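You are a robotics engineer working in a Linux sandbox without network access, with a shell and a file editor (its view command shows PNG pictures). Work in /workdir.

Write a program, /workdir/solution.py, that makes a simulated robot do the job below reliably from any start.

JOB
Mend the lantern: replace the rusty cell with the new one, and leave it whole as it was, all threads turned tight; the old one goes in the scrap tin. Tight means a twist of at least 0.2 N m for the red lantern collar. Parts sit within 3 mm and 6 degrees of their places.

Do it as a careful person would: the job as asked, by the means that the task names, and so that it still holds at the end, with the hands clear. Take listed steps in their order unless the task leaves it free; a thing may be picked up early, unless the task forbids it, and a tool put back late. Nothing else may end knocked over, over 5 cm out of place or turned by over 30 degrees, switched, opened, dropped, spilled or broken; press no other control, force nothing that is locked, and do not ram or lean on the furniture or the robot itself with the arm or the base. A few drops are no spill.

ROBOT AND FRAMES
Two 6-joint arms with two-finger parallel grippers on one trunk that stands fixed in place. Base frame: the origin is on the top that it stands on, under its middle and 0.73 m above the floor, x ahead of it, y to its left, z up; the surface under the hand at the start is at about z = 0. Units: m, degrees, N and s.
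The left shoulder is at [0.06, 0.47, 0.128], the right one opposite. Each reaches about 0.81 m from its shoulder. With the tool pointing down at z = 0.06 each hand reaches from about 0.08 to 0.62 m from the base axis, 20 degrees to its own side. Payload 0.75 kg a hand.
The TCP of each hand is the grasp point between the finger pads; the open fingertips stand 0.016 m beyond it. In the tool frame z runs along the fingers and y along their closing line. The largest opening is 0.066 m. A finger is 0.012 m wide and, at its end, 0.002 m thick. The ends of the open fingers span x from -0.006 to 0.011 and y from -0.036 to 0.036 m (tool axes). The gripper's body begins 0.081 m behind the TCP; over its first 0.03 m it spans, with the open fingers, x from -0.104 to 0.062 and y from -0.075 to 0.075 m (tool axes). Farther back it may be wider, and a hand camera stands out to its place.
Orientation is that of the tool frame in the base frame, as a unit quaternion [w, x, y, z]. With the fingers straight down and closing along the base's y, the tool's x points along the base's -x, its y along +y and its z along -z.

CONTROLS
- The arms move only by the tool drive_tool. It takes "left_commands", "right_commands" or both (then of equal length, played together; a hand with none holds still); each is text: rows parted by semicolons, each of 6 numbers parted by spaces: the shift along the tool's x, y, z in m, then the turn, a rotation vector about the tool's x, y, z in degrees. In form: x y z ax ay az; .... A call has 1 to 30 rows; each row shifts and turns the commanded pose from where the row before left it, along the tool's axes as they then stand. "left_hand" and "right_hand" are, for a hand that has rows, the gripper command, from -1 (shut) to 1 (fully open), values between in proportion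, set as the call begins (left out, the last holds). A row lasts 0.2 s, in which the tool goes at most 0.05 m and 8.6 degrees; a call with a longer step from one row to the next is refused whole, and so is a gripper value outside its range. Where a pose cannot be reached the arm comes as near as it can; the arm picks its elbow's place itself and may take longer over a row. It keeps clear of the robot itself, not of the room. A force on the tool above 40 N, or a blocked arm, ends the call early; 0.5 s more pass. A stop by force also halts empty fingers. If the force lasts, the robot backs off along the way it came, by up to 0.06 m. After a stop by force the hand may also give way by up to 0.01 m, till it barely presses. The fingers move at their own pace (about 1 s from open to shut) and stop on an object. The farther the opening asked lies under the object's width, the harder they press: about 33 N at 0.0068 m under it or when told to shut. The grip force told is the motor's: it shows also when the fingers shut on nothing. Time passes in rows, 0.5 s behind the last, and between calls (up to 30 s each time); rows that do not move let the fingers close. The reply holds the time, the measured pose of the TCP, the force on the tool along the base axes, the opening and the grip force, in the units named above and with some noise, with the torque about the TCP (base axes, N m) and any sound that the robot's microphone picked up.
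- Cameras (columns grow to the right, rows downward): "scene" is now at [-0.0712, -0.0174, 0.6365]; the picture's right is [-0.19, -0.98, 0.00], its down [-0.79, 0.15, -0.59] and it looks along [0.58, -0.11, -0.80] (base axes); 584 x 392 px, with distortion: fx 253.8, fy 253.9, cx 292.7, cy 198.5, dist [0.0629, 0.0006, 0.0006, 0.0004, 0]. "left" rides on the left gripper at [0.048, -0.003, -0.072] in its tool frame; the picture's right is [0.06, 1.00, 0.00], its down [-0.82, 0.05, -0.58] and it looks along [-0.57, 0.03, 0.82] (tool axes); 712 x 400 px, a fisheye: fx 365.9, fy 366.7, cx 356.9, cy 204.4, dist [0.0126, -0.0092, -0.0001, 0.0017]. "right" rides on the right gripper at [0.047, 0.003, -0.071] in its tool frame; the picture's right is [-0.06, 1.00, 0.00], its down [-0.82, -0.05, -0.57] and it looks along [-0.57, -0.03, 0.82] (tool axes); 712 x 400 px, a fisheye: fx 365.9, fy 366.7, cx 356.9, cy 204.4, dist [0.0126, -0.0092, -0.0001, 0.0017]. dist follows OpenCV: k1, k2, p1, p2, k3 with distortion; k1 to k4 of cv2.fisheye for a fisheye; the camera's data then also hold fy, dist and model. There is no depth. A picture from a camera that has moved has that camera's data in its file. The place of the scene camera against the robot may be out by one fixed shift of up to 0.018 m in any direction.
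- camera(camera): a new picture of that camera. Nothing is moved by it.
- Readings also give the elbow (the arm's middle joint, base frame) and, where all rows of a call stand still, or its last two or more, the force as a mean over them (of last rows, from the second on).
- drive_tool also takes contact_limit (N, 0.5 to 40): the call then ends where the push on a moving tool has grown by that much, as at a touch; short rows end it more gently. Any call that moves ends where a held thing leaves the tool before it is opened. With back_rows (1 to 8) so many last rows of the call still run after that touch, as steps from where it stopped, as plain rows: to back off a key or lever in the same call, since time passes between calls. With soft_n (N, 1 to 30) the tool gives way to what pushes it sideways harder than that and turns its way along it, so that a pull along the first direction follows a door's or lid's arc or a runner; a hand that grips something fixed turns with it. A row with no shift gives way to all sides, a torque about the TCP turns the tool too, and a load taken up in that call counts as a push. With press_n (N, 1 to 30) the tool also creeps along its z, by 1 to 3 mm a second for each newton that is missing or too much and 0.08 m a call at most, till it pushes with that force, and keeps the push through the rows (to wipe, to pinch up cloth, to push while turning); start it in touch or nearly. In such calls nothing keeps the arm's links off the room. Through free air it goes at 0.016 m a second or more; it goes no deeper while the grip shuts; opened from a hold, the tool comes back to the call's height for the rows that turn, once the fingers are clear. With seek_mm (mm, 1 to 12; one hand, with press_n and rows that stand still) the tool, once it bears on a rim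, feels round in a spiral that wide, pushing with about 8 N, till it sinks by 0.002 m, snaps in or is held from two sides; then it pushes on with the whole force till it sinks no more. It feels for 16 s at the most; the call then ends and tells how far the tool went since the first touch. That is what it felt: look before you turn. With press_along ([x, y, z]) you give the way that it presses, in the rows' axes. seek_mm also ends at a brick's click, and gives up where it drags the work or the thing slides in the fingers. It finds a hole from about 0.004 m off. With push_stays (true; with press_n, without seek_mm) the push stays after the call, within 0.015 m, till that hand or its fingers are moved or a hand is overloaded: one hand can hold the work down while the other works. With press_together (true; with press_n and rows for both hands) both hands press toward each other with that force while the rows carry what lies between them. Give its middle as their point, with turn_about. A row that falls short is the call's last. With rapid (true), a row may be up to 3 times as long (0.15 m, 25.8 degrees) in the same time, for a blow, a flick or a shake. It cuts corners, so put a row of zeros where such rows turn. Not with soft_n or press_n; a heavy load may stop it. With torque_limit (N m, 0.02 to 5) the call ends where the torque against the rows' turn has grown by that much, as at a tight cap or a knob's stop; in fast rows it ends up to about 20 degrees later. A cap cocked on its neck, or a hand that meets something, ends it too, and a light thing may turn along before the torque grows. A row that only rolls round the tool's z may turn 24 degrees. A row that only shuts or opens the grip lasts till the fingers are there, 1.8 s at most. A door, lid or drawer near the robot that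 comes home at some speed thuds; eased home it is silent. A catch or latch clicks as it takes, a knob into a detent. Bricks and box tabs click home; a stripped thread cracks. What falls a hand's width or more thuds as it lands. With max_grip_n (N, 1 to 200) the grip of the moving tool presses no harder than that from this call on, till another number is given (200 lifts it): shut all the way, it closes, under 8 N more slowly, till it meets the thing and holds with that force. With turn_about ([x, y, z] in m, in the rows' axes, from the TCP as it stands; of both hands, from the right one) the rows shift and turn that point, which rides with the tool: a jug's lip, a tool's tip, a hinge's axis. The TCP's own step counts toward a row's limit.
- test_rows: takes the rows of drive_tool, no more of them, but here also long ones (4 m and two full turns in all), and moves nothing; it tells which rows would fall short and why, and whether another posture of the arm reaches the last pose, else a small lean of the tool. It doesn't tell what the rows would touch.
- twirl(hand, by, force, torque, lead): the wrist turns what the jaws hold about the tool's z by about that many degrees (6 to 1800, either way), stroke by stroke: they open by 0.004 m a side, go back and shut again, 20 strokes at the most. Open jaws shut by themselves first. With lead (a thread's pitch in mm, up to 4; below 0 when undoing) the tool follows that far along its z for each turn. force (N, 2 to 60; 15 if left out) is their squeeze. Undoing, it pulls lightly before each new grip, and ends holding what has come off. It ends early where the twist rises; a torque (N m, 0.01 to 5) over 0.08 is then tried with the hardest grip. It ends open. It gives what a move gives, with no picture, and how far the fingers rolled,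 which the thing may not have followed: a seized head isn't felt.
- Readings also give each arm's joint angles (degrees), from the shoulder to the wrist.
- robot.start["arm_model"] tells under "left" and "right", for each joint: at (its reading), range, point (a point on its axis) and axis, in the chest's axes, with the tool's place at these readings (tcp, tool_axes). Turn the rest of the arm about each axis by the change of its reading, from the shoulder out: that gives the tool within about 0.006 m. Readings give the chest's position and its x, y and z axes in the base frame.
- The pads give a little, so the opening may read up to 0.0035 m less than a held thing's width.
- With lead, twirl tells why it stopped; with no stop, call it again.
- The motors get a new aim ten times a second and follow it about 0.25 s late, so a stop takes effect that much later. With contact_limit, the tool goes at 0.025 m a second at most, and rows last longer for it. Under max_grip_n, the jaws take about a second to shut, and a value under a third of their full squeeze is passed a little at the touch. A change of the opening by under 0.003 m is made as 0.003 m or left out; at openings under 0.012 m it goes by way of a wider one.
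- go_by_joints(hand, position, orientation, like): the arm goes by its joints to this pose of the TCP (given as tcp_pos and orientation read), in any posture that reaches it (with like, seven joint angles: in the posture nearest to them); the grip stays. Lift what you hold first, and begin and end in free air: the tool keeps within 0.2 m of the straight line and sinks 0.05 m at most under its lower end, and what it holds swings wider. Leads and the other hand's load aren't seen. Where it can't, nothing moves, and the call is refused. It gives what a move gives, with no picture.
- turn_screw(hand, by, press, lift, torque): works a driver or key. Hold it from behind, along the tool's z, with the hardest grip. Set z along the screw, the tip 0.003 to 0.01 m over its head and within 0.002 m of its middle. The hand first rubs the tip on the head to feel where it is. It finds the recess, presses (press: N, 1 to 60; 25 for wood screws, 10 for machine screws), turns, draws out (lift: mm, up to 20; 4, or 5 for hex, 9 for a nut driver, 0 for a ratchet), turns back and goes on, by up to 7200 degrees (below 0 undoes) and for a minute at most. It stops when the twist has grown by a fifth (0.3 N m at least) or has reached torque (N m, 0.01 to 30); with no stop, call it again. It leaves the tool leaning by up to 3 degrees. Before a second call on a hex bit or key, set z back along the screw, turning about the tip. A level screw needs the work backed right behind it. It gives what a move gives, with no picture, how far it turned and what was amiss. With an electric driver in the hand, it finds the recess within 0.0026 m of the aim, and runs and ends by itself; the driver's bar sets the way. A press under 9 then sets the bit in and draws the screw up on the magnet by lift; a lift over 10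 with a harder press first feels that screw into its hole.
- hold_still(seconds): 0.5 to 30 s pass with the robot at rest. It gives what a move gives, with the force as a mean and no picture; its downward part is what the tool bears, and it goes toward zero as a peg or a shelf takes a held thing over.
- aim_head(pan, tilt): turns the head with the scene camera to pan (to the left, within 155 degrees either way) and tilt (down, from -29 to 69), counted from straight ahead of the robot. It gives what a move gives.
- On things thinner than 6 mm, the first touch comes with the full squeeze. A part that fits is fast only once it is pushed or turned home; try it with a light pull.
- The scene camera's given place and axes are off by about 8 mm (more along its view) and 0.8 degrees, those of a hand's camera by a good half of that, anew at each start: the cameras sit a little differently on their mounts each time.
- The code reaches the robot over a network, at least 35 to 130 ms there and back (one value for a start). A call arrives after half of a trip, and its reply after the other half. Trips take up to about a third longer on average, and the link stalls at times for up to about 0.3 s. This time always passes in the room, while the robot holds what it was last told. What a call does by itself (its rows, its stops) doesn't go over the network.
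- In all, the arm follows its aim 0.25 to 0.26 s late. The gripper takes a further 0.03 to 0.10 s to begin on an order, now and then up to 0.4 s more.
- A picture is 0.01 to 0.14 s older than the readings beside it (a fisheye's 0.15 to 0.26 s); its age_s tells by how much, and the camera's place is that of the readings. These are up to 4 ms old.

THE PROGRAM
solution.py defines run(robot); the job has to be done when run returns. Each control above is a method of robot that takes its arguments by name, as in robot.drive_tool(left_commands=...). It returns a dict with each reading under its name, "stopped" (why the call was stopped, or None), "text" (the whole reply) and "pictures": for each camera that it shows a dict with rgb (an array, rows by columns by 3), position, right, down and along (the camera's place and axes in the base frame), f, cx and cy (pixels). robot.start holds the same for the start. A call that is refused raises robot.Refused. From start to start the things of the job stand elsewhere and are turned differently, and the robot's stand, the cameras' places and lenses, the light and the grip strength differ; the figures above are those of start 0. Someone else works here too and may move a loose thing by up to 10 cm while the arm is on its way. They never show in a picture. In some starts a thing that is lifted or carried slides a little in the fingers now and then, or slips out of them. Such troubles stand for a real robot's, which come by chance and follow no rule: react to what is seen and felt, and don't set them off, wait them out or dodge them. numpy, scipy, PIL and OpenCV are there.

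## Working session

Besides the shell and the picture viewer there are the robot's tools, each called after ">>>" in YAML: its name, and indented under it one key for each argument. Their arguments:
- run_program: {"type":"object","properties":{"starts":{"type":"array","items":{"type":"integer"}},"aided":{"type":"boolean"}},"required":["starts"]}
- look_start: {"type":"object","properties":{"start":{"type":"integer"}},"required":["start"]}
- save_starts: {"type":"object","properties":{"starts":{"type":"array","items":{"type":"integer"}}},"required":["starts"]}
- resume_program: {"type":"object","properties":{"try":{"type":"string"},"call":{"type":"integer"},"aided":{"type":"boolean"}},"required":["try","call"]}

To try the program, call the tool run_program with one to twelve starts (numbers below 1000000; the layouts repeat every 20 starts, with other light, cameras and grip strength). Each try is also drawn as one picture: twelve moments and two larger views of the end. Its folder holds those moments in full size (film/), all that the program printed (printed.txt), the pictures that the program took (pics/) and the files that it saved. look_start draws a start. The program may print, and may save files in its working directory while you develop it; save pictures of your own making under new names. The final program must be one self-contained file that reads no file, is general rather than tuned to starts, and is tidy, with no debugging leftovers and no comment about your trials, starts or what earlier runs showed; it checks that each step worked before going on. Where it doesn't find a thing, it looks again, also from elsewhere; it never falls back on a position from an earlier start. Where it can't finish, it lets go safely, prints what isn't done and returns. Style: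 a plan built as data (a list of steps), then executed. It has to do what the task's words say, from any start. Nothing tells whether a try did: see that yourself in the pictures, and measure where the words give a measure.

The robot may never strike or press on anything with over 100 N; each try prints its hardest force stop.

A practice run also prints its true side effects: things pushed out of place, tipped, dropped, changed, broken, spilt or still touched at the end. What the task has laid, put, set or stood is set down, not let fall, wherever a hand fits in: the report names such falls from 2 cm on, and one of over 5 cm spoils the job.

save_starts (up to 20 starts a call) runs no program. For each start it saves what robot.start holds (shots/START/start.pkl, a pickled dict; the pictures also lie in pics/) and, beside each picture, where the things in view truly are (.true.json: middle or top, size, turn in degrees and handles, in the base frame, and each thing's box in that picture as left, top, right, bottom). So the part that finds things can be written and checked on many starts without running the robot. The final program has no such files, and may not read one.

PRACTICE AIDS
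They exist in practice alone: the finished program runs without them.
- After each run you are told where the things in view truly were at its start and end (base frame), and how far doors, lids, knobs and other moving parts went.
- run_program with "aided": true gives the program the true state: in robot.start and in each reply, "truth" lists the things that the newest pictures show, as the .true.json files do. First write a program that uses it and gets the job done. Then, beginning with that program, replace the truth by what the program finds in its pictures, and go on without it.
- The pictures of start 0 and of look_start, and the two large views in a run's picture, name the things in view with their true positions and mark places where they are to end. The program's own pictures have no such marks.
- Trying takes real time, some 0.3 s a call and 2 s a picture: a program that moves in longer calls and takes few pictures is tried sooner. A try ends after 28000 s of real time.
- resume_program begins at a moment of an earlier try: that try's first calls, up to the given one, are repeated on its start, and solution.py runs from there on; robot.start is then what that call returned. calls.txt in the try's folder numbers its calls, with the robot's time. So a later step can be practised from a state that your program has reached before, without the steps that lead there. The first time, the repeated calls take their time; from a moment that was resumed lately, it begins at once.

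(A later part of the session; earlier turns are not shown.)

```bash
cd /workdir; cat dev/dbg.py dev/off2.py; ls runs dev; cat runs/016_start3/notes.txt | cut -c1-330
```

```text
import pickle, time, traceback
np.set_printoptions(precision=3, suppress=True, linewidth=200)
SHORT={'white light head':'head','silver reflector':'refl','clear lantern globe':'globe','red lantern collar':'collar','red lantern foot':'foot','cell':'new','rusty cell':'old','scrap tin':'tin'}
class Rec:
    def __init__(s, robot):
        s._r=robot; s.start=robot.start; s.Refused=robot.Refused; s.log=[]; s.f=open('notes.txt','w'); s.last=robot.start; s.seen={}; s.views=[]; s.ims=[]; s.pic=0
    def __getattr__(s, name):
        def f(**k):
            r=getattr(s._r,name)(**k)
            s.log.append((name,k,{a:b for a,b in r.items() if a!='pictures'}))
            if name=='camera': s.pic=len(s.log); s.data=r['pictures'][k['camera']]
            if 'clock' in r: s.last=r
            extra=[l for l in r['text'].split('\n') if l and not l.startswith(('clock','left','right','chest','head pan','taken'))]
            if extra or r['stopped']: log('   [%s]'%name,r['stopped'],extra)
            if name=='camera' and r.get('truth'):
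                T=r['truth']['things'] if isinstance(r['truth'],dict) else r['truth']; out=[]
                for t in T:
                    if 'centre' in t and t['name'] in SHORT:
                        c=np.array(t['centre'])*1000;o=s.seen.get(t['name'])
                        if o is None or abs(o[0]-c).max()>1.5 or abs(o[1]-t.get('tilt',0))>1.5:
                            s.seen[t['name']]=c,t.get('tilt',0);out.append('%s %d %d %d y%d t%d'%(SHORT[t['name']],*c.round(),t['yaw'],t.get('tilt',0)))
                if out: log('          TRUE',' | '.join(out))
            return r
        return f
def log(*a): print('#%d t%.0f'%(len(RB.log),RB.last['clock']),*a,file=RB.f,flush=True)
def mm(v): return (np.asarray(v)*1000).round(1)
def dg(v): return np.degrees(v).round(1)
def seen(arm,v):
    T=RB.log[-1][2].get('truth')
    RB.views.append(dict(i=RB.pic,side=arm.side,data={k:x for k,x in RB.data.items() if k!='rgb'},pose=(v.pose.R,v.pose.p),tool=(v.tool.R,v.tool.p),joints=v.joints,opening=v.opening,truth=T,
        held=arm.held and (arm.held.name,arm.grip.R,arm.grip.p)))
def shown(v,shape,pose,text,S=240):
    if pose is None: im=cv2.resize(v.rgb[::-1,::-1,::-1].astype(np.uint8),(S,S))
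    else:
        pts,tan=shape.outline(pose.local(v.pose.p));px=v.pixels(pose.apply(pts));c=(px.max(0)+px.min(0))/2;k=S/(np.ptp(px,axis=0).max()*1.35)
        M=np.array([[-k,0,S/2+k*c[0]],[0,-k,S/2+k*c[1]]]);im=cv2.warpAffine((255*(v.rgb/255)**.75).astype(np.uint8)[...,::-1].copy(),M,(S,S),flags=cv2.INTER_CUBIC)
        for p,ok in zip(px,in_sight(v,shape,pose.apply(pts))): cv2.circle(im,tuple(np.round((M@[*p,1])*8).astype(int).tolist()),6,(0,255,0) if ok else (255,0,255),-1,cv2.LINE_AA,3)
    cv2.putText(im,'%d %s'%(RB.pic,text),(3,12),0,.42,(0,255,255));RB.ims.append(im)
_run=run
def run(robot):
    global RB
    RB=Rec(robot)
    try: _run(RB)
    except Exception: log(traceback.format_exc()); raise
    finally:
        pickle.dump(({a:b for a,b in RB.start.items() if a!='pictures'},RB.log,RB.views),open('log.pkl','wb'))
        ims=RB.ims
        if ims:
            while len(ims)%8: ims.append(ims[0]*0)
            cv2.imwrite('fits.jpg',np.vstack([np.hstack(ims[i:i+8]) for i in range(0,len(ims),8)]))
import sys,pickle,time,glob,json;sys.path.insert(0,'.')
import numpy as np
from PIL import Image
exec(''.join(open(f).read() for f in sorted(glob.glob('src/*.py'))))
exec(open('dev/dbg.py').read().split('_run=run')[0])
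class RBc: pass
RB=RBc();RB.ims=[];RB.pic=0;RB.log=[];RB.last={'clock':0};RB.f=sys.stdout
SH={'collar':COLLAR,'globe':GLOBE,'head':HEAD,'rusty cell':OLD_CELL,'new cell':NEW_CELL,'tin':TIN}
TN={'collar':'red lantern collar','globe':'clear lantern globe','head':'white light head','rusty cell':'rusty cell','new cell':'cell','tin':'scrap tin','refl':'silver reflector'}
def views(run,only=None):
    st,lg,V=pickle.load(open(f'runs/{run}/log.pkl','rb'));files=sorted(f for f in glob.glob(f'runs/{run}/pics/*.png') if not f.split('/')[-1].startswith('000_'))
    files.sort(key=lambda f:int(f.split('/')[-1].split('_')[0]))
    cams=[i+1 for i,l in enumerate(lg) if l[0]=='camera'];F=dict(zip(cams,files))
    for d in V:
        if only and d['i'] not in only: continue
        v=View(dict(d['data'],rgb=np.array(Image.open(F[d['i']]).convert('RGB'))));v.pose=Pose(*d['pose']);v.tool=Pose(*d['tool']);v.joints=d['joints'];v.opening=d['opening'];v.i=d['i'];v.truth=d['truth'];v.side=d['side'];v.file=F[d['i']]
        if d['held']: v.held=(v.tool@Pose(*d['held'][1:]),SH[d['held'][0]])
        RB.pic=v.i
        yield v
def true(v,name):
    T=v.truth or []
    for t in (T['things'] if isinstance(T,dict) else T):
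        if t['name']==TN[name] and 'centre' in t: return t
def sheet(cols=8,out='dev/m.png'):
    ims=RB.ims
    while len(ims)%cols: ims.append(ims[0]*0)
    cv2.imwrite(out,np.vstack([np.hstack(ims[i:i+cols]) for i in range(0,len(ims),cols)]))
dev:
D.pkl
F.pkl
G.pkl
a3.py
ba1.py
ba2.py
c1.py
c2.py
col.py
col2.py
crop.py
d1.pkl
d2.pkl
dbg.py
e1.py
e2.py
e3.py
e4.py
e5.py
e6.py
e7.py
e8.py
f1.py
fing.py
fit1.py
fr.py
fr2.py
geo.py
k1.py
k2.py
kin.py
lib0.py
m.png
m2.png
m3.png
mont.py
off.py
off2.py
ortho.png
plot.py
rec.py
s1.py
s2.py
s3.py
scene0.png
scene1.png
t1.py
t2.py
t3.py
t4.py
tab.py
tex.py

runs:
002_start0
003_start0
003_start6
003_start8
004_start0
004_start6
005_start0
005_start6
005_start8
006_start0
007_start0
008_start0
009_start0
009_start8
010_start0
010_start8
011_start0
012_start0
013_start0
014_start6
014_start8
015_start0
015_start16
016_start0
016_start16
016_start3
016_start7
#0 t0 STEP find the lantern, the new cell and the tin
#5 t8           TRUE new 201 -4 35 y87 t0 | head 330 160 85 y-90 t0 | refl 330 160 90 y-90 t0 | globe 330 160 92 y-90 t0 | collar 330 160 59 y-90 t0 | foot 329 160 28 y-90 t0
#9 t12           TRUE tin 348 -5 20 y-96 t0
#46 t54 calib left 11 28 0.24 [ 0.  -0.1  0.4 -0.1  0.9  1. ] [ 45.2  -1.5 -66.5] [325.7 160.5   0. ] [0.  0.  0.3]
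#46 t54 hint new cell [(array([ 0.18 , -0.012,  0.   ]), 0.7970097329881456)]
#51 t60 recognise new cell [196.6  -2.9   0. ] 0.97 [0.34]
#51 t60 hint tin [(array([0.336, 0.   , 0.   ]), 0.8774227200696866)]
#54 t63 recognise tin [342.9  -1.7   0. ] 0.75 [0.0, 0.4]
#54 t63 STEP unscrew the collar
#67 t80 undo 0 None [326.1 160.7  70.4] [-2.7  2.9  6.8] [ 0.   -0.03 -0.06] 0.0571
#74 t90 undo 1 None [325.9 160.4  73.4] [-5.6  6.5  6. ] [ 0.02  0.12 -0.04] 0.0571
#82 t101 undo 2 None [325.2 161.4  74.2] [ 2.7 -2.2 -1.2] [-0.09 -0.14 -0.08] 0.0568
#88 t111 undo 3 None [325.8 160.5  75.3] [ 4.1 -3.4  0.9] [ 0.26  0.14 -0.04] 0.0568
#93 t119 undo 4 None [326.4 160.1  77.4] [-3.   3.9  3.2] [-0.28 -0.14 -0.07] 0.0568
#99 t129 undo 5 None [326.5 161.1  80.5] [-3.8  3.9  2.6] [ 0.09  0.01 -0.07] 0.0571
#110 t142 undo 6 None [325.6 162.2  80.1] [ 1.8 -1.6  0.2] [-0.17 -0.16 -0.01] 0.0571
#114 t146           TRUE collar 329 161 71 y87 t0
#114 t146 STEP take the collar off
#114 t146 transfer collar left lean 0.0 direct True [310. 340.   0.]
#127 t165 lower False 111.1(-0.3,1.3)F2.0 107.5(0.6,0.2)F1.8 105.8(-0.4,0.2)F2.1 102.2(-0.3,0.3)F1.9 99.5(-0.4,0.3)F2.1 97.5(-0.1,-0.0)F2.3 94.0(-0.1,-0.1)F2.7 91.3(-0.4,-0.1)F2.0 87.4(-0.3,-0.1)F2.1 84.8(-0.2,-0.3)F2.2 82.0(0.3,-0.8)F1.2
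#128 t167 closed collar 0.0571 23.2 [325.6 161.1  81.7]
#132 t173           TRUE globe 328 162 92 y-90 t0 | collar 328 162 159 y87 t1
#132 t173 in hand collar w 0.0571 at [323.1 163.6 138.2] change [1.8 0.  0.9] tilt [ 0.1 -0.2] 0.90
#136 t179           TRUE collar 316 338 38 y110 t1
#136 t179 in hand collar w 0.0571 at [310.3 338.8  17.2] change [-0.1  0.1  0.1] tilt [ 0.4 -0.1] 0.94
#142 t187 lower True 44.7(0.2,0.7)F2.0 41.4(-1.1,0.9)F1.9 38.1(-0.3,0.3)F2.1 34.2(-0.7,0.4)F1.9 31.7(-0.1,0.2)F3.6 31.4(-0.5,0.4)F16.6
#143 t188 put collar True [ 0.5 -0.3 -0.2] tilt [ 0.  -0.1]
#147 t194           TRUE collar 316 339 21 y110 t0
#147 t194 refine collar [310.8 339.6   0. ] [ 0.4 -0.1  0. ] 0.94
#147 t194 STEP take the globe off
#147 t194 transfer globe left lean 0.0 direct True [150. 160.   0.]
#151 t200 refine globe [323.7 162.5  59. ] [-2.   1.9  0. ] 0.72
#164 t218 lower False 131.3(-1.6,-0.2)F1.5 124.9(-0.4,-1.0)F1.3 122.0(-1.4,0.1)F1.4 119.0(-1.2,-0.1)F1.9 115.9(-0.5,-0.5)F2.3 113.3(-0.5,-0.1)F2.1 109.8(-0.6,0.2)F2.4 107.1(0.0,-0.2)F2.0 106.3(0.0,0.2)F1.8 104.9(-0.1,0.1)F1.8
#165 t220 closed globe 0.0438 23.6 [323.4 161.1 105. ]
#169 t225           TRUE refl 328 162 90 y-88 t0 | globe 326 162 162 y-89 t0
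#169 t225 in hand globe w 0.0438 at [322.1 162.4 129.3] change [-0.9  0.1 -0.2] tilt [ 0.  -0.1] 0.66
#174 t232           TRUE globe 154 159 49 y-114 t0
#174 t232 in hand globe w 0.0438 at [149.4 160.5  16.4] change [ 0.2 -0.  -0. ] tilt [ 0.1 -0.5] 0.75
#182 t243 lower True 60.7(0.4,0.2)F-0.4 58.8(0.6,-0.5)F0.2 58.6(0.1,0.7)F1.5 57.5(-1.3,0.0)F2.1 53.9(-1.1,-0.4)F2.0 50.7(-1.3,0.3)F1.7 48.3(-1.4,0.5)F2.3 45.9(-0.4,0.9)F7.0
#183 t244 put globe True [ 0.6 -1.3  0. ] tilt [-0.2  0.5]
#187 t248           TRUE globe 155 158 33 y-113 t0
#187 t248 refine globe [150.5 158.8   0. ] [-0.1  0.1  0. ] 0.81
#187 t248 STEP take the light head with its reflector off
#187 t248 transfer head left lean 0.0 direct True [190.  80.   0.]
#192 t255 refine head [323.8 161.9  56. ] [-1.9  1.4  0. ] 0.62
#204 t271 lower False 104.0(0.5,3.1)F2.2 100.7(0.2,1.4)F2.1 98.1(0.8,0.7)F1.9 96.2(-1.1,-1.4)F2.0 92.6(-1.9,-0.8)F2.2 90.9(-1.7,-0.8)F2.4 87.1(-1.2,-0.6)F2.5 83.7(-0.1,-0.2)F2.2 81.3(0.1,0.3)F2.3 80.4(0.2,0.4)F2.2 79.0(1.0,-0.0)F2.2
#205 t274 closed head 0.0377 23.5 [322.3 161.7  77.6]
#209 t278           TRUE head 328 159 120 y-86 t1 | refl 327 160 125 y-85 t1 | old 330 161 43 y-89 t0
#209 t278 in hand head w 0.0377 at [323.1 160.7  92.2] change [-1.2 -0.1 -0.9] tilt [-1.   1.1] 0.57
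#213 t283           TRUE head 195 79 48 y-108 t2 | refl 194 79 53 y-107 t2
#213 t283 in hand head w 0.0377 at [190.6  80.8  19.5] change [-0.1 -0.   0.7] tilt [-0.4 -0.9] 0.65
#221 t294 lower True 38.5(-0.6,-0.1)F1.7 35.2(0.0,0.8)F1.2 31.5(0.6,1.0)F1.4 29.5(0.6,1.0)F1.6 25.5(0.8,0.6)F1.7 23.7(-0.1,-0.3)F1.7 21.6(-0.4,0.5)F5.5 21.4(-0.8,1.7)F9.9
#222 t295 put head True [ 0.8 -1.7 -0.1] tilt [-0.   0.3]
#226 t300           TRUE head 195 77 29 y-108 t0 | refl 194 78 34 y-107 t0
#226 t300 refine head [190.2  78.6   0. ] [-0.7  0.3  0. ] 0.52
#226 t300 STEP put the rusty cell in the scrap tin
#226 t300 transfer rusty cell left lean 10.0 direct True [342.9  -1.7   0. ]
#231 t306 refine rusty cell [324.6 161.7   8. ] [-1.1  1.2  0. ] 0.82
#241 t319 lower False 99.5(0.1,-0.5)F2.1 96.2(-0.1,-0.1)F2.2 93.2(-0.6,0.6)F2.1 90.0(-0.4,0.7)F2.2 86.7(-0.3,0.4)F2.1 84.5(-0.1,0.3)F2.2 80.6(-0.2,0.3)F2.1 78.8(-0.2,0.3)F2.2 77.9(-0.1,0.3)F2.0
#242 t321 closed rusty cell 0.031 24.3 [323.6 163.   76.1]
#246 t327           TRUE old 327 163 120 y-89 t1
#246 t327 in hand rusty cell w 0.0307 at [322.8 163.3  84.3] change [-1.8 -0.1  0.7] tilt [-0.5  0.8] 0.76
#249 t330           TRUE old 330 27 131 y-99 t0
#249 t330 tin [343.1  -1.8   0. ] [ 0.1 -0.1  0. ] 0.75
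#256 t336           TRUE old 347 -4 96 y-98 t1
#256 t336 in hand rusty cell w 0.031 at [342.9  -3.1  60.2] change [-0.4 -0.  -0. ] tilt [-0.1  0.5] 0.82
#281 t369 lower True 129.0(-1.2,1.1)F-0.3 122.2(-0.9,0.2)F0.3 117.7(-0.4,0.1)F0.3 113.5(-0.4,0.2)F0.4 104.7(0.3,0.6)F0.7 94.8(0.5,-0.1)F1.1 89.4(0.7,0.2)F0.0 85.9(1.1,-0.5)F0.7 83.1(0.6,-0.3)F0.9 81.1(0.6,-0.5)F0.5 78.2(0.5,-0.1)F1.0 75.0(0.3,0.1)F0.7 72.3(-0.5,0.5)F3.8 72.3(-1.0,1.1)F9.4
#282 t371 put rusty cell True [ 1.4 -1.6 -0.3] tilt [-0.3  0.3]
#284 t374 STEP put the new cell in
#289 t379           TRUE old 348 -4 39 y-98 t0
#289 t379 recognise new cell [196.5  -3.1   0. ] 0.98 [0.22, 0.29]
#289 t379 transfer new cell left lean 0.0 direct True [325.7 160.5   0. ]
#293 t383 refine new cell [196.5  -3.1   0. ] [-0. -0.  0.] 0.72
#306 t400 lower False 94.4(-1.0,1.9)F1.4 87.9(-0.3,0.2)F1.3 86.3(-0.4,0.6)F1.4 82.9(-0.5,0.2)F1.4 79.5(0.3,-1.2)F1.3 78.9(-0.0,-0.4)F1.4 75.4(0.0,-0.5)F1.5 73.4(0.2,-0.3)F1.7 72.5(-0.2,-0.3)F2.1 69.6(-0.1,-0.4)F1.4
#307 t402 closed new cell 0.031 23.3 [196.5  -1.7  67.7]
#310 t406           TRUE new 201 -4 107 y87 t2
#310 t406 in hand new cell w 0.031 at [196.1  -1.3  71.2] change [ 0.5 -0.1  1. ] tilt [ 1.  -2.6] 0.86
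#315 t412           TRUE new 330 159 112 y112 t1
#315 t412 in hand new cell w 0.031 at [325.2 160.   76.5] change [ 0.8 -0.1 -0.6] tilt [-0.   0.1] 0.78
#339 t444 lower True 141.6(0.1,-0.6)F0.8 134.2(-0.7,0.2)F0.6 125.2(0.1,-0.4)F0.8 116.1(0.1,-0.0)F0.8 107.2(-0.1,-0.0)F1.1 98.7(-0.4,0.1)F1.1 95.7(-0.4,0.4)F0.7 92.8(-0.4,0.4)F1.0 89.0(0.3,-0.5)F0.4 86.1(-0.1,0.1)F0.5 83.2(-0.4,0.1)F0.8 80.3(-0.0,-0.2)F1.1 77.0(-0.4,0.2)F0.7 75.6(-0.3,0.2)F7.6
#340 t445 put new cell True [ 0.4 -0.5 -0.5] tilt [-0.   0.2]
#344 t451           TRUE new 331 159 43 y112 t0
#344 t451 refine new cell [326.2 160.1   8. ] [0.1 0.  0. ] 0.89
#344 t451 STEP put the light head back
#347 t454 recognise head [190.6  78.3   0. ] 0.80 [0.0, 0.14, 0.15]
#347 t454 transfer head left lean 0.0 direct True [325.7 160.5   0. ]
#352 t458 refine head [190.6  78.6   0. ] [0.  0.3 0. ] 0.55
#363 t474 lower False 48.2(1.1,0.5)F2.0 45.8(0.7,1.0)F2.2 44.0(0.9,0.2)F2.2 41.5(1.1,-0.4)F2.0 38.3(0.6,0.3)F1.7 34.9(0.4,0.4)F2.1 32.2(-0.7,0.1)F1.5 29.4(-0.3,-0.7)F2.3 25.8(-0.6,-1.5)F1.4 23.3(-0.4,-1.8)F1.6
#364 t476 closed head 0.0377 23.9 [192.1  80.1  22. ]
#367 t480           TRUE head 195 79 116 y-108 t1 | refl 194 80 121 y-107 t1
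#367 t480 in hand head w 0.0377 at [190.9  80.2  88. ] change [-0.9 -0.  -1.5] tilt [-0.5  2.7] 0.47
#371 t484           TRUE head 330 158 125 y-86 t4 | refl 330 158 130 y-84 t4
#371 t484 in hand head w 0.0377 at [324.8 160.1  97.2] change [ 0.6 -0.1  0. ] tilt [ 0.6 -0.3] 0.59
#386 t504 lower True 116.2(0.5,0.6)F1.8 107.5(-0.9,0.1)F1.3 99.2(-0.5,-0.6)F2.1 96.1(-0.7,-0.3)F1.6 92.6(-0.6,-0.4)F1.4 90.3(0.1,-0.6)F1.6 88.1(-0.1,-0.3)F1.7 85.4(0.1,-0.5)F1.7 82.6(0.0,-0.1)F1.8 78.9(-0.4,0.2)F4.2 78.2(-0.7,0.5)F6.7
#387 t505 put head True [ 0.8 -0.6  1.6] tilt [-0.3  0.3]
#391 t511           TRUE head 331 159 85 y-85 t0 | refl 330 159 90 y-84 t0
#391 t511 refine head [326.1 159.7  56. ] [-0.4 -0.2  0. ] 0.64
#391 t511 STEP put the globe back
#396 t516 recognise globe [150.7 158.9   0. ] 0.74 [0.17]
#396 t516 transfer globe left lean 0.0 direct True [325.7 160.5   0. ]
#401 t521 refine globe [150.5 158.7   0. ] [-0.2 -0.3  0. ] 0.81
#414 t538 lower False 73.2(-0.6,-0.2)F2.2 64.0(-0.8,-0.0)F2.2 61.1(-0.5,-0.2)F2.2 58.5(-0.2,0.5)F2.0 55.4(0.2,0.5)F2.5 52.9(0.1,0.7)F2.2 49.9(0.2,-0.1)F2.1 48.3(0.1,0.4)F1.9 47.3(-0.1,0.0)F2.3 46.1(-0.1,-0.2)F2.0
#415 t540 closed globe 0.0438 23.9 [150.7 158.6  45.9]
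#418 t545           TRUE globe 153 160 159 y-113 t0
#418 t545 in hand globe w 0.0438 at [148.6 161.2 126.2] change [0.4 0.2 0. ] tilt [-0.1 -0.5] 0.67
#421 t548           TRUE globe 329 160 165 y-88 t0
#421 t548 in hand globe w 0.0438 at [324.4 160.5 133. ] change [ 0.  -0.1 -0. ] tilt [0.2 0.3] 0.62
#449 t586 lower True 178.1(0.7,0.1)F-0.3 172.4(-0.7,1.2)F2.1 162.6(0.4,0.1)F1.9 154.5(-0.6,-0.2)F1.8 145.9(-0.5,-0.2)F2.2 136.4(-0.3,-0.7)F2.1 127.3(0.2,-1.1)F1.9 121.2(-0.6,-0.3)F1.9 118.2(-0.7,-0.2)F1.9 114.6(-0.0,-1.0)F1.6 112.3(-0.4,-0.5)F1.8 109.4(-0.2,0.8)F1.9 106.3(-0.3,0.9)F2.4 105.0(-0.6,1.3)F4.3 104.9(-0.6,1.4)F13.0
#450 t587 put globe True [ 1.3 -1.9  0.1] tilt [-0.6  0.6]
#454 t593           TRUE globe 331 159 92 y-88 t0
#454 t593 refine globe [326.8 159.   59. ] [-0.1  0.4  0. ] 0.52
#454 t593 STEP put the collar back
#459 t598 recognise collar [310.9 339.6   0. ] 0.95 [0.22, 0.26, 0.28]
#459 t598 transfer collar left lean 0.0 direct True [325.7 160.5   0. ]
#464 t604 refine collar [310.5 339.8   0. ] [-0.5  0.2  0. ] 0.93
#475 t618 lower False 56.4(-0.8,0.7)F2.5 54.0(-1.0,0.2)F2.2 50.5(-0.3,0.1)F2.4 47.8(0.2,-0.4)F2.2 44.6(-0.1,-0.3)F2.0 42.3(-0.9,0.2)F2.3 38.6(-1.0,0.3)F2.4 37.3(-1.0,0.2)F2.3 34.0(0.4,-0.5)F2.0 31.1(0.3,-0.4)F1.9
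#476 t620 closed collar 0.0571 22.8 [309.8 340.3  31. ]
#479 t625           TRUE collar 312 340 158 y109 t0
#479 t625 in hand collar w 0.0571 at [307.2 341.  136.9] change [ 0.1 -0.   0. ] tilt [-0.3 -0.1] 0.93
#483 t629           TRUE collar 331 159 162 y87 t1
#483 t629 in hand collar w 0.0571 at [325.9 159.8 141.5] change [ 0.1  0.  -0.1] tilt [-0.1 -0.3] 0.93
#517 t675 lower True 172.4(-1.6,2.3)F0.5 163.6(-0.5,0.8)F1.7 156.0(-0.3,-0.7)F1.4 150.1(-0.5,-0.6)F1.8 140.9(-0.6,-0.5)F1.8 131.7(-0.7,-0.2)F1.9 122.2(-0.7,-0.6)F2.0 112.5(-0.0,-0.5)F0.7 104.7(-0.1,-0.0)F2.0 98.5(0.0,-0.1)F1.9 95.7(-0.1,-0.1)F1.7 91.3(0.4,-0.3)F1.8 88.9(0.3,-0.3)F1.7 87.1(0.1,-0.1)F1.7 83.8(-0.3,0.4)F1.8 81.1(-0
#518 t676 put collar True [ 0.6 -0.4 -0.8] tilt [-0.1  0.2]
#520 t681 STEP screw the collar tight
#538 t702 screw 0 0.04/1.2/81.7/-0.3 0.05/0.4/81.5/-0.6 0.06/0.3/81.2/-0.4 0.03/0.5/80.9/-0.5 0.06/0.4/80.9/-0.7 0.05/-0.3/80.9/-0.7 0.05/0.0/80.9/-0.6 0.05/-0.3/80.9/-0.1 0.05/0.1/80.4/-0.3
#540 t704           TRUE globe 329 160 92 y-90 t1 | collar 329 160 70 y-92 t1
#555 t722 screw 1 0.06/0.0/77.8/-0.5 0.07/-0.6/77.6/-0.3 0.05/0.2/77.2/-0.4 0.05/-0.3/77.1/-0.5 0.03/0.7/76.8/-0.5 0.06/-0.6/76.7/-0.6 0.04/-0.4/76.6/-0.5 0.04/0.1/76.4/-0.6 0.02/0.0/76.2/-0.4
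#557 t723           TRUE globe 331 158 92 y-89 t0 | collar 331 159 67 y88 t0
#571 t741 screw 2 0.03/1.9/75.1/-0.4 0.03/2.5/74.9/-0.4 0.06/1.6/74.7/-0.3 0.05/0.6/74.5/-0.4 0.08/-0.2/74.3/-0.8 0.00/6.2/74.0/-0.4 0.07/-0.1/73.8/-0.8 0.03/1.1/73.5/-0.5 0.08/0.5/73.4/-0.6
#573 t742           TRUE globe 329 160 92 y-90 t0 | collar 330 161 65 y-91 t0
#587 t760 screw 3 0.05/0.6/73.6/-0.2 0.04/4.9/73.4/-0.5 0.11/0.7/73.3/-0.3 0.07/1.8/73.1/-0.2 0.05/2.9/72.7/-0.3 0.07/1.5/72.5/-0.3 0.06/2.2/72.4/-0.4 0.05/2.3/72.2/-0.3 0.06/3.9/72.0/-0.5
#589 t761           TRUE collar 330 160 63 y90 t0
#610 t784 screw 4 0.04/7.3/73.3/-0.3 -0.01/8.1/73.1/-0.3 0.06/7.9/72.8/-0.3 0.08/5.6/72.6/-0.6 0.06/6.9/72.3/-0.4 0.06/7.1/72.2/-0.3 0.04/8.1/71.9/0.0 0.05/8.4/71.4/-0.0 0.05/9.9/71.3/-0.0
#612 t785           TRUE collar 331 160 61 y-90 t0
#627 t804 screw 5 0.07/0.1/72.0/-0.4 0.09/-0.4/71.8/-0.4 0.03/-0.4/71.7/-0.5 0.05/0.6/71.6/-0.2 0.05/1.3/71.4/-0.5 0.05/-0.5/71.1/-0.6 0.09/0.2/71.0/-0.5 0.12/-0.9/70.7/-0.3 0.17/-0.2/70.4/-1.1
#629 t806           TRUE globe 329 158 92 y-89 t1
#635 t814 screw 6 0.37/6.6/66.8/-1.9
#637 t815           TRUE globe 331 160 92 y-91 t0 | collar 330 160 59 y77 t0
#638 t817 STEP take the hands away
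```

View /workdir/runs/016_start3/film.png

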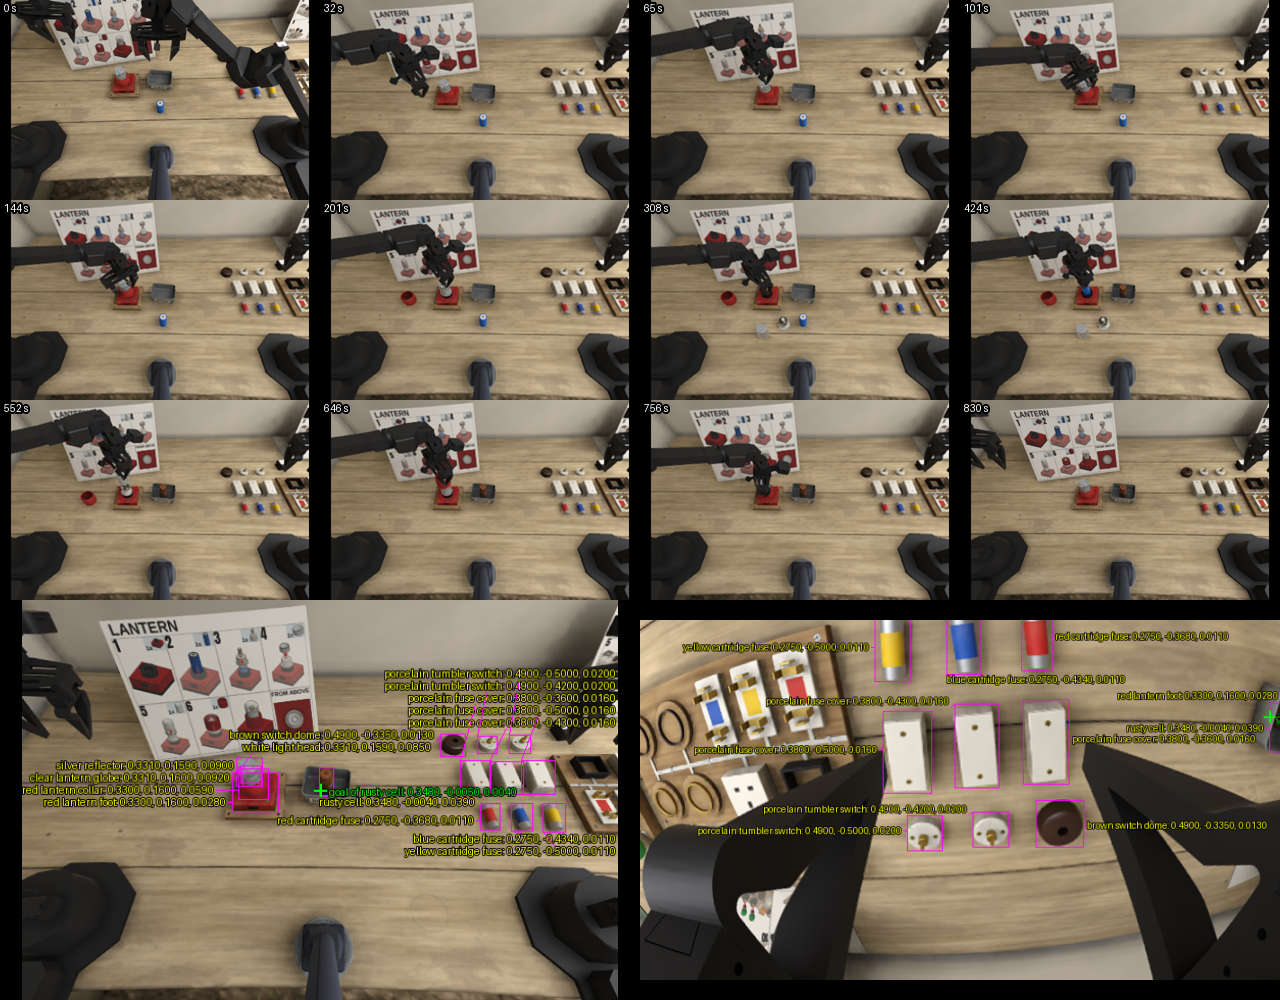

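```bash
cd /workdir; for r in 16 7; do echo == $r; grep -v "^#.* lower False" runs/016_start$r/notes.txt | grep -v undo | cut -c1-300; done; cat runs/016_start0/notes.txt | cut -c1-200
```

```text
== 16
#0 t0 STEP find the lantern, the new cell and the tin
#5 t8           TRUE new 297 -149 35 y158 t0 | head 330 10 85 y-90 t0 | refl 330 10 90 y-90 t0 | globe 330 10 92 y-90 t0 | collar 330 10 59 y-90 t0 | tin 408 -215 20 y-105 t0
#9 t13           TRUE foot 329 10 28 y-90 t0
#44 t53 calib left 12 31 0.28 [ 0.   0.4 -0.2 -1.7  0.4 -0.4] [ 47.6  -5.6 -71. ] [333.4  13.4   0. ] [0.  0.  0.5]
#44 t53 hint new cell [(array([ 0.294, -0.162,  0.   ]), 0.7682978312174479)]
#89 t107 calib right 12 30 0.36 [ 1.8  0.3  0.1 -4.8 -0.9 -3.3] [ 46.8   2.9 -77.9] [328.9   8.1   0. ] [0.  0.  0.4]
#93 t113 recognise new cell [ 296.8 -152.4    0. ] 0.98 [0.4, 0.98]
#93 t113 hint tin [(array([ 0.432, -0.222,  0.   ]), 0.8776982622014152)]
#96 t116 recognise tin [ 406.9 -217.7    0. ] 0.75 [0.0, 0.0, 0.0]
#96 t116 STEP unscrew the collar
#153 t199           TRUE collar 331 9 71 y86 t0
#153 t199 STEP take the collar off
#153 t199 transfer collar left lean 0.0 direct True [250. 180.   0.]
#168 t221 closed collar 0.0563 25.4 [333.8  13.5  80.7]
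#172 t227           TRUE collar 330 8 158 y85 t0
#172 t227 in hand collar w 0.0563 at [333.8  12.2 136.8] change [-0.4 -0.1  1.3] tilt [0.1 0.2] 0.94
#176 t233           TRUE collar 248 176 39 y88 t0
#176 t233 in hand collar w 0.0563 at [249.5 179.3  18.4] change [-0.1 -0.   0.1] tilt [-0.1  0.5] 0.98
#183 t242 lower True 46.6(-0.2,-0.2)F1.7 43.8(-0.8,0.5)F1.9 41.4(-0.5,0.4)F1.9 38.0(-0.5,0.3)F1.6 35.5(-0.4,0.1)F1.8 31.9(-0.1,-0.2)F2.1 31.2(-0.2,0.2)F9.3
#184 t244 put collar True [ 0.2 -0.3  0.1] tilt [-0.1  0.2]
#188 t249           TRUE collar 249 176 21 y88 t0
#188 t249 refine collar [250.5 179.7   0. ] [ 0.3 -0.   0. ] 0.97
#188 t249 STEP take the globe off
#188 t249 transfer globe left lean 0.0 direct True [170.  80.   0.]
#192 t255 refine globe [334.7  13.   59. ] [ 1.3 -0.4  0. ] 0.63
#205 t273 closed globe 0.0436 25.9 [334.1  12.7 105.3]
#209 t279           TRUE globe 331 9 161 y-90 t0
#209 t279 in hand globe w 0.0436 at [335.2  11.8 128.7] change [-0.4  0.   0.4] tilt [ 0.2 -0.1] 0.80
#214 t285           TRUE globe 168 78 50 y-105 t0
#214 t285 in hand globe w 0.0436 at [170.9  79.8  17.8] change [ 0.3 -0.  -0. ] tilt [-0.1 -0.2] 0.79
#221 t295 lower True 61.0(-0.4,-0.5)F2.1 57.7(-0.6,-0.3)F1.8 55.0(-0.5,0.0)F1.9 52.0(-0.6,0.3)F1.8 49.0(-0.2,0.4)F1.3 46.9(-0.1,0.3)F5.5 46.7(-0.0,0.4)F14.2
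#222 t296 put globe True [ 0.  -0.7 -0. ] tilt [-0.   0.4]
#226 t300           TRUE globe 167 77 33 y-105 t0
#226 t300 refine globe [170.3  79.1   0. ] [ 0.2 -0.2  0. ] 0.82
#226 t300 STEP take the light head with its reflector off
#226 t300 transfer head left lean 0.0 direct True [170. -40.   0.]
#231 t306 refine head [334.2  13.4  56. ] [0.8 0.  0. ] 0.78
#245 t326 closed head 0.0377 26.1 [334.8  13.4  78.2]
#249 t330           TRUE head 332 9 119 y-90 t1 | refl 332 9 124 y-90 t1 | old 331 9 43 y-90 t0
#249 t330 in hand head w 0.0377 at [335.1  13.3  89.7] change [-0.6  0.1  0.4] tilt [ 0.3 -0.6] 0.70
#255 t337           TRUE head 166 -44 48 y-109 t0 | refl 166 -44 53 y-109 t0
#255 t337 in hand head w 0.0376 at [169.6 -41.2  19.1] change [-0.1  0.   0.1] tilt [ 0.3 -0.2] 0.75
#263 t348 lower True 41.5(0.2,1.6)F1.3 38.1(-0.3,1.5)F1.2 34.9(0.0,0.5)F1.2 33.7(0.0,1.2)F1.5 29.9(0.5,-0.2)F1.4 27.1(0.5,0.2)F1.4 23.6(0.3,0.2)F1.2 22.7(0.4,0.3)F7.5
#264 t349 put head True [-0.4 -0.6 -0.1] tilt [0.  0.3]
#268 t354           TRUE head 166 -43 29 y-109 t0 | refl 166 -43 34 y-109 t0
#268 t354 refine head [169.9 -40.6   0. ] [ 0.3 -0.   0. ] 0.73
#268 t354 STEP put the rusty cell in the scrap tin
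#268 t354 transfer rusty cell left lean 0.0 direct False [210.  20.   0.]
#275 t362 refine rusty cell [334.1  13.5   8. ] [0.7 0.1 0. ] 0.84
#285 t375 closed rusty cell 0.0309 25.9 [334.7  13.2  77.5]
#289 t381           TRUE old 329 8 124 y-90 t1
#289 t381 in hand rusty cell w 0.0309 at [332.6  12.4  87. ] change [ 0.3 -0.6  1.6] tilt [ 1.5 -1. ] 0.77
#294 t386           TRUE old 208 18 54 y-103 t1
#294 t386 in hand rusty cell w 0.0309 at [211.6  20.3  18.3] change [-0.1 -0.  -0.7] tilt [-0.4  0.8] 0.88
#302 t397 lower True 86.8(-1.4,-1.3)F-0.8 84.2(-0.3,0.5)F-0.5 81.1(-0.3,1.5)F-0.7 79.7(-0.1,0.9)F0.4 77.1(-0.2,1.5)F0.8 72.7(0.4,0.3)F0.1 71.2(0.4,-0.2)F0.4 69.8(0.2,0.8)F6.0
#303 t398 put rusty cell True [-0.1 -1.5 -0.6] tilt [-0.1  0.5]
#307 t403           TRUE old 207 16 35 y-103 t0
#307 t403 refine rusty cell [210.   19.1   0. ] [0.1 0.6 0. ] 0.84
#311 t406 recognise rusty cell [209.9  19.5   0. ] 0.94 [0.29, 0.3]
#311 t406 transfer rusty cell right lean 0.0 direct True [ 406.9 -217.7    0. ]
#316 t415 recognise rusty cell [205.7  13.4   0. ] 0.93 [0.38]
#320 t418 refine rusty cell [205.6  13.4   0. ] [-0.1  0.   0. ] 0.75
#332 t435 closed rusty cell 0.031 26.3 [205.8  14.2  68. ]
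#335 t439           TRUE old 206 15 113 y-103 t1
#335 t439 in hand rusty cell w 0.031 at [204.9  11.1  78. ] change [0.3 0.3 0.2] tilt [0.6 1.2] 0.78
#340 t444           TRUE old 377 -235 130 y-140 t1
#340 t444 tin [ 407.  -217.3    0. ] [0.1 0.4 0. ] 0.75
#344 t448           TRUE old 408 -214 97 y-140 t1
#344 t448 in hand rusty cell w 0.031 at [ 407.8 -216.3   59.7] change [ 0.2 -0.1  0.2] tilt [0.  0.3] 0.81
#364 t475 lower True 123.5(-0.1,-0.4)F0.3 115.3(-0.1,-0.1)F0.5 106.5(-0.2,0.6)F0.7 97.6(0.1,0.8)F0.8 87.4(-0.2,0.2)F0.4 85.9(-0.2,-0.2)F0.7 82.6(0.2,0.4)F1.0 79.7(-0.3,-0.3)F0.8 75.4(0.1,-0.2)F0.3 73.0(0.2,-0.4)F0.8 71.0(-0.1,-0.5)F3.1 70.6(-0.9,-1.2)F7.3
#365 t476 put rusty cell True [ 1.2  1.5 -1.6] tilt [-0.2 -0.2]
#367 t480 STEP put the new cell in
#371 t483           TRUE old 408 -215 39 y-140 t0
#371 t483 recognise new cell [ 297.  -152.5    0. ] 0.98 [0.42]
#371 t483 transfer new cell right lean 10.0 direct True [333.4  13.4   0. ]
#375 t487 refine new cell [ 297.2 -152.1    0. ] [0.1 0.3 0. ] 0.87
#386 t501 closed new cell 0.031 25.5 [ 296.2 -153.3   67.9]
#389 t505           TRUE new 296 -150 120 y158 t0
#389 t505 in hand new cell w 0.031 at [ 295.1 -153.    84. ] change [0.5 0.2 0.6] tilt [0.9 0.7] 0.82
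#394 t510           TRUE new 335 18 109 y165 t1
#394 t510 in hand new cell w 0.031 at [333.3  14.4  73.2] change [ 0.6 -0.  -0.3] tilt [0.2 0.4] 0.88
#399 t517 lower True 137.9(0.0,-1.1)F0.5 133.7(0.4,-0.3)F0.5 128.8(0.3,-0.9)F0.5 125.9(0.6,-0.3)F0.4 123.7(-0.1,-1.0)F5.5
#400 t518 put new cell True [-0.2  0.7 47.3] tilt [0.2 0.3]
#400 t518 MISHAP the new cell did not come to rest in its place
#402 t520           TRUE new 334 17 91 y165 t0
#405 t522           TRUE new 334 16 120 y165 t0
== 7
#0 t0 STEP find the lantern, the new cell and the tin
#5 t8           TRUE new 356 -37 35 y-126 t0 | head 280 60 85 y-90 t0 | refl 280 60 90 y-90 t0 | globe 280 60 92 y-90 t0 | collar 280 60 59 y-90 t0 | tin 264 -196 20 y-122 t0
#8 t13           TRUE foot 279 60 28 y-90 t0
#41 t54 calib left 11 28 0.34 [ 0.  -0.  -0.1 -1.3  1.2  2.2] [ 44.5  -4.1 -77.1] [280.   62.8   0. ] [0.  0.  0.6]
#41 t54 hint new cell [(array([ 0.354, -0.036,  0.   ]), 0.6320575078328451)]
#44 t59 recognise new cell [356.4 -33.7   0. ] 0.97 [0.23]
#44 t59 hint tin [(array([ 0.282, -0.192,  0.   ]), 0.866997296611468)]
#86 t113 calib right 12 32 0.30 [-0.4 -0.4  0.2  2.8  0.6 -0.8] [ 49.8   1.5 -76.4] [273.3  63.8   0. ] [0.  0.  0.5]
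#89 t117 recognise tin [ 258.6 -193.5    0. ] 0.75 [0.0, 0.0, 0.0]
#89 t117 STEP unscrew the collar
#143 t201           TRUE collar 280 60 71 y80 t0
#143 t201 STEP take the collar off
#143 t201 transfer collar left lean 0.0 direct True [250. 240.   0.]
#159 t224 closed collar 0.0567 24.2 [280.1  62.3  81. ]
#163 t231           TRUE collar 280 61 160 y81 t1
#163 t231 in hand collar w 0.0567 at [278.5  64.4 138.6] change [0.4 0.1 1. ] tilt [-0.3 -0.7] 0.90
#167 t237           TRUE collar 252 237 38 y91 t1
#167 t237 in hand collar w 0.0567 at [250.4 240.1  17.8] change [-0.  -0.1  0. ] tilt [0.1 0.1] 0.97
#173 t246 lower True 45.7(-0.9,0.2)F1.6 42.3(-0.7,0.1)F1.4 39.3(-0.6,-0.2)F1.9 36.5(-0.7,-0.2)F2.1 33.4(-0.6,-0.1)F2.0 31.7(-0.2,-0.0)F6.5
#174 t247 put collar True [ 0.2 -0.1  0.7] tilt [0.1 0. ]
#178 t252           TRUE collar 252 236 21 y92 t0
#178 t252 refine collar [250.6 239.5   0. ] [ 0.4 -0.5  0. ] 0.86
#178 t252 STEP take the globe off
#178 t252 transfer globe left lean 0.0 direct True [150. 180.   0.]
#182 t258 refine globe [279.2  63.7  59. ] [-0.8  0.8  0. ] 0.80
#196 t279 closed globe 0.0441 22.7 [279.   63.4 104. ]
#200 t285           TRUE refl 279 62 90 y-90 t0 | globe 278 62 164 y-89 t0
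#200 t285 in hand globe w 0.0441 at [277.7  65.  131.6] change [0.2 0.2 0.3] tilt [ 0.1 -0.5] 0.71
#204 t291           TRUE globe 152 178 51 y-101 t1
#204 t291 in hand globe w 0.0441 at [150.9 180.6  18. ] change [ 0.3  0.  -0.1] tilt [-0.2  0.2] 0.74
#211 t301 lower True 59.8(-0.0,-1.0)F1.3 57.5(-0.4,0.1)F2.0 54.3(-0.4,0.3)F2.1 51.5(-0.5,0.6)F1.7 48.1(-0.2,-0.5)F1.9 45.4(-0.1,-0.2)F2.1 44.9(-0.4,0.8)F11.9
#212 t302 put globe True [ 0.5 -1.  -0.3] tilt [-0.1  0.3]
#216 t307           TRUE globe 151 177 33 y-101 t0
#216 t307 refine globe [150.3 178.9   0. ] [-0.3 -0.   0. ] 0.83
#216 t307 STEP take the light head with its reflector off
#216 t307 transfer head left lean 0.0 direct True [310. 340.   0.]
#220 t313 refine head [278.7  64.4  56. ] [-1.2  1.5  0. ] 0.73
#234 t334 closed head 0.0378 24.3 [277.9  64.7  76.5]
#238 t338           TRUE head 279 61 123 y-90 t0 | refl 278 62 128 y-90 t0
#238 t338 in hand head w 0.0378 at [278.1  64.6  93.7] change [-0.3  0.1 -0.2] tilt [-0.7  0.4] 0.73
#243 t346           TRUE head 314 336 46 y-55 t1 | refl 313 337 51 y-55 t1 | old 280 60 43 y-90 t0
#243 t346 in hand head w 0.0378 at [310.4 340.   17.8] change [-0. -0.  0.] tilt [-0.2  0.1] 0.76
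#251 t357 lower True 37.9(-1.0,0.3)F0.1 36.2(-1.0,0.2)F1.3 34.4(-0.7,0.0)F2.0 30.9(-0.5,-0.1)F1.7 27.3(0.4,-0.4)F1.2 25.5(0.1,-0.2)F1.7 22.6(-0.5,0.1)F2.0 21.3(-1.1,0.4)F9.7
#252 t358 put head True [ 1.3 -0.5  1.1] tilt [-0.5  0.3]
#256 t364           TRUE head 315 336 29 y-55 t0 | refl 314 336 34 y-55 t0
#256 t364 refine head [311.7 338.9   0. ] [ 0.4 -0.5  0. ] 0.63
#256 t364 STEP put the rusty cell in the scrap tin
#256 t364 transfer rusty cell left lean 0.0 direct False [150. -60.   0.]
#260 t370 refine rusty cell [279.4  63.7   8. ] [-0.6  0.9  0. ] 0.82
#274 t390 closed rusty cell 0.0309 24.5 [279.2  64.1  76.8]
#278 t396           TRUE old 279 61 120 y-89 t1
#278 t396 in hand rusty cell w 0.0309 at [277.6  64.8  84.3] change [-0.2 -0.   0.7] tilt [ 0.7 -1.5] 0.75
#284 t403           TRUE old 148 -63 55 y-108 t1
#284 t403 in hand rusty cell w 0.0309 at [148.4 -60.5  18. ] change [-0.4  0.1  0.4] tilt [0.  0.1] 0.84
#296 t420 lower True 88.3(1.4,0.9)F-2.1 81.9(0.7,1.3)F-0.4 77.3(-0.5,-0.4)F-0.5 76.3(-0.9,-0.0)F0.0 73.3(-0.7,0.0)F0.0 73.2(-0.5,-1.1)F-2.0 73.2(-0.6,-0.3)F-0.6 72.3(-0.7,1.0)F0.5 68.3(-0.8,0.6)F-0.6 67.6(-0.9,1.7)F5.3
#297 t421 put rusty cell True [ 1.1 -2.6 -2.3] tilt [-0.2  0.8]
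#301 t426           TRUE old 150 -64 35 y-109 t0
#301 t426 refine rusty cell [150.5 -60.9   0. ] [-0.6  1.7  0. ] 0.59
#305 t430 recognise rusty cell [150.2 -60.9   0. ] 0.95 [0.17, 0.33]
#305 t430 transfer rusty cell right lean 0.0 direct True [ 258.6 -193.5    0. ]
#309 t439 recognise rusty cell [143.6 -63.2   0. ] 0.90 [0.38]
#312 t441 refine rusty cell [143.9 -62.5   0. ] [0.2 0.8 0. ] 0.75
#325 t460 closed rusty cell 0.0309 23.4 [144.7 -63.   66.9]
#328 t464           TRUE old 150 -67 117 y-109 t1
#328 t464 in hand rusty cell w 0.0309 at [143.3 -65.   80. ] change [0.1 0.6 1.4] tilt [0.9 1.5] 0.78
#333 t469           TRUE old 243 -226 131 y-133 t1
#333 t469 tin [ 258.  -193.6    0. ] [-0.5 -0.1  0. ] 0.75
#338 t474           TRUE old 263 -196 93 y-133 t1
#338 t474 in hand rusty cell w 0.0309 at [ 257.8 -192.7   57.3] change [ 0.1  0.  -0.5] tilt [-0.4 -0.7] 0.75
#359 t504 lower True 123.7(0.9,0.1)F-1.1 120.0(-0.7,-0.4)F0.9 110.9(0.0,0.5)F0.7 101.5(0.2,-0.3)F0.6 92.4(0.4,-0.0)F0.8 90.5(-0.3,-0.7)F0.9 87.3(0.2,-0.0)F1.0 84.2(-0.4,-0.8)F1.1 81.6(0.5,-0.7)F0.8 78.6(0.6,-0.4)F0.7 75.3(0.3,-0.7)F1.1 72.8(0.3,-0.8)F1.0 71.5(-0.4,-1.3)F5.7
#360 t505 put rusty cell True [ 0.7  1.9 -0.3] tilt [-0.2 -0.4]
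#362 t508 STEP put the new cell in
#368 t518           TRUE old 263 -195 39 y-133 t0
#368 t518 recognise new cell [356.4 -33.6   0. ] 0.91 [0.24]
#368 t518 transfer new cell left lean 20.0 direct True [280.   62.8   0. ]
#371 t521 refine new cell [356.5 -33.6   0. ] [ 0.1 -0.   0. ] 0.65
#384 t540 closed new cell 0.0312 23.6 [355.  -30.3  67.4]
#387 t544           TRUE new 356 -37 117 y-126 t1
#387 t544 in hand new cell w 0.0312 at [355.5 -32.8  81.7] change [0.6 0.2 0.2] tilt [ 0.7 -1.3] 0.82
#393 t550           TRUE new 280 60 108 y-129 t1
#393 t550 in hand new cell w 0.0312 at [278.7  63.7  72.3] change [ 0.4 -0.  -0.1] tilt [ 0.5 -0.7] 0.72
#401 t561 lower True 139.6(-0.3,1.6)F-0.5 138.7(-1.2,2.4)F0.8 134.6(-0.5,1.0)F0.9 132.4(-0.3,0.8)F0.8 128.4(-0.2,0.4)F0.8 124.7(0.3,-0.4)F0.7 123.4(-0.1,0.3)F0.8 121.6(-0.1,0.5)F4.9
#402 t563 put new cell True [ 0.1 -1.2 45.1] tilt [-0.1  0.6]
#402 t563 MISHAP the new cell did not come to rest in its place
#404 t564           TRUE new 280 59 88 y-128 t1
#407 t567           TRUE new 278 64 116 y-128 t1
#0 t0 STEP find the lantern, the new cell and the tin
#5 t8           TRUE new 319 50 35 y66 t0 | head 330 160 85 y-90 t0 | refl 330 160 90 y-90 t0 | globe 330 160 92 y-90 t0 | collar 330 160 59 y-90 t0 | foot 329 160 28 y-90 t0
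#12 t16           TRUE tin 349 -82 20 y-166 t0
#42 t51 calib left 12 30 0.26 [ 0.  -0.2  0.4 -0.9  1.2  3.4] [ 47.9  -4.5 -78.9] [326.  162.6   0. ] [0.  0.  0.3]
#42 t51 hint new cell [(array([0.3  , 0.042, 0.   ]), 0.6880190637376573)]
#45 t56 recognise new cell [315.6  52.8   0. ] 0.88 [0.26]
#45 t56 hint tin [(array([ 0.336, -0.096,  0.   ]), 0.8081538455353843)]
```

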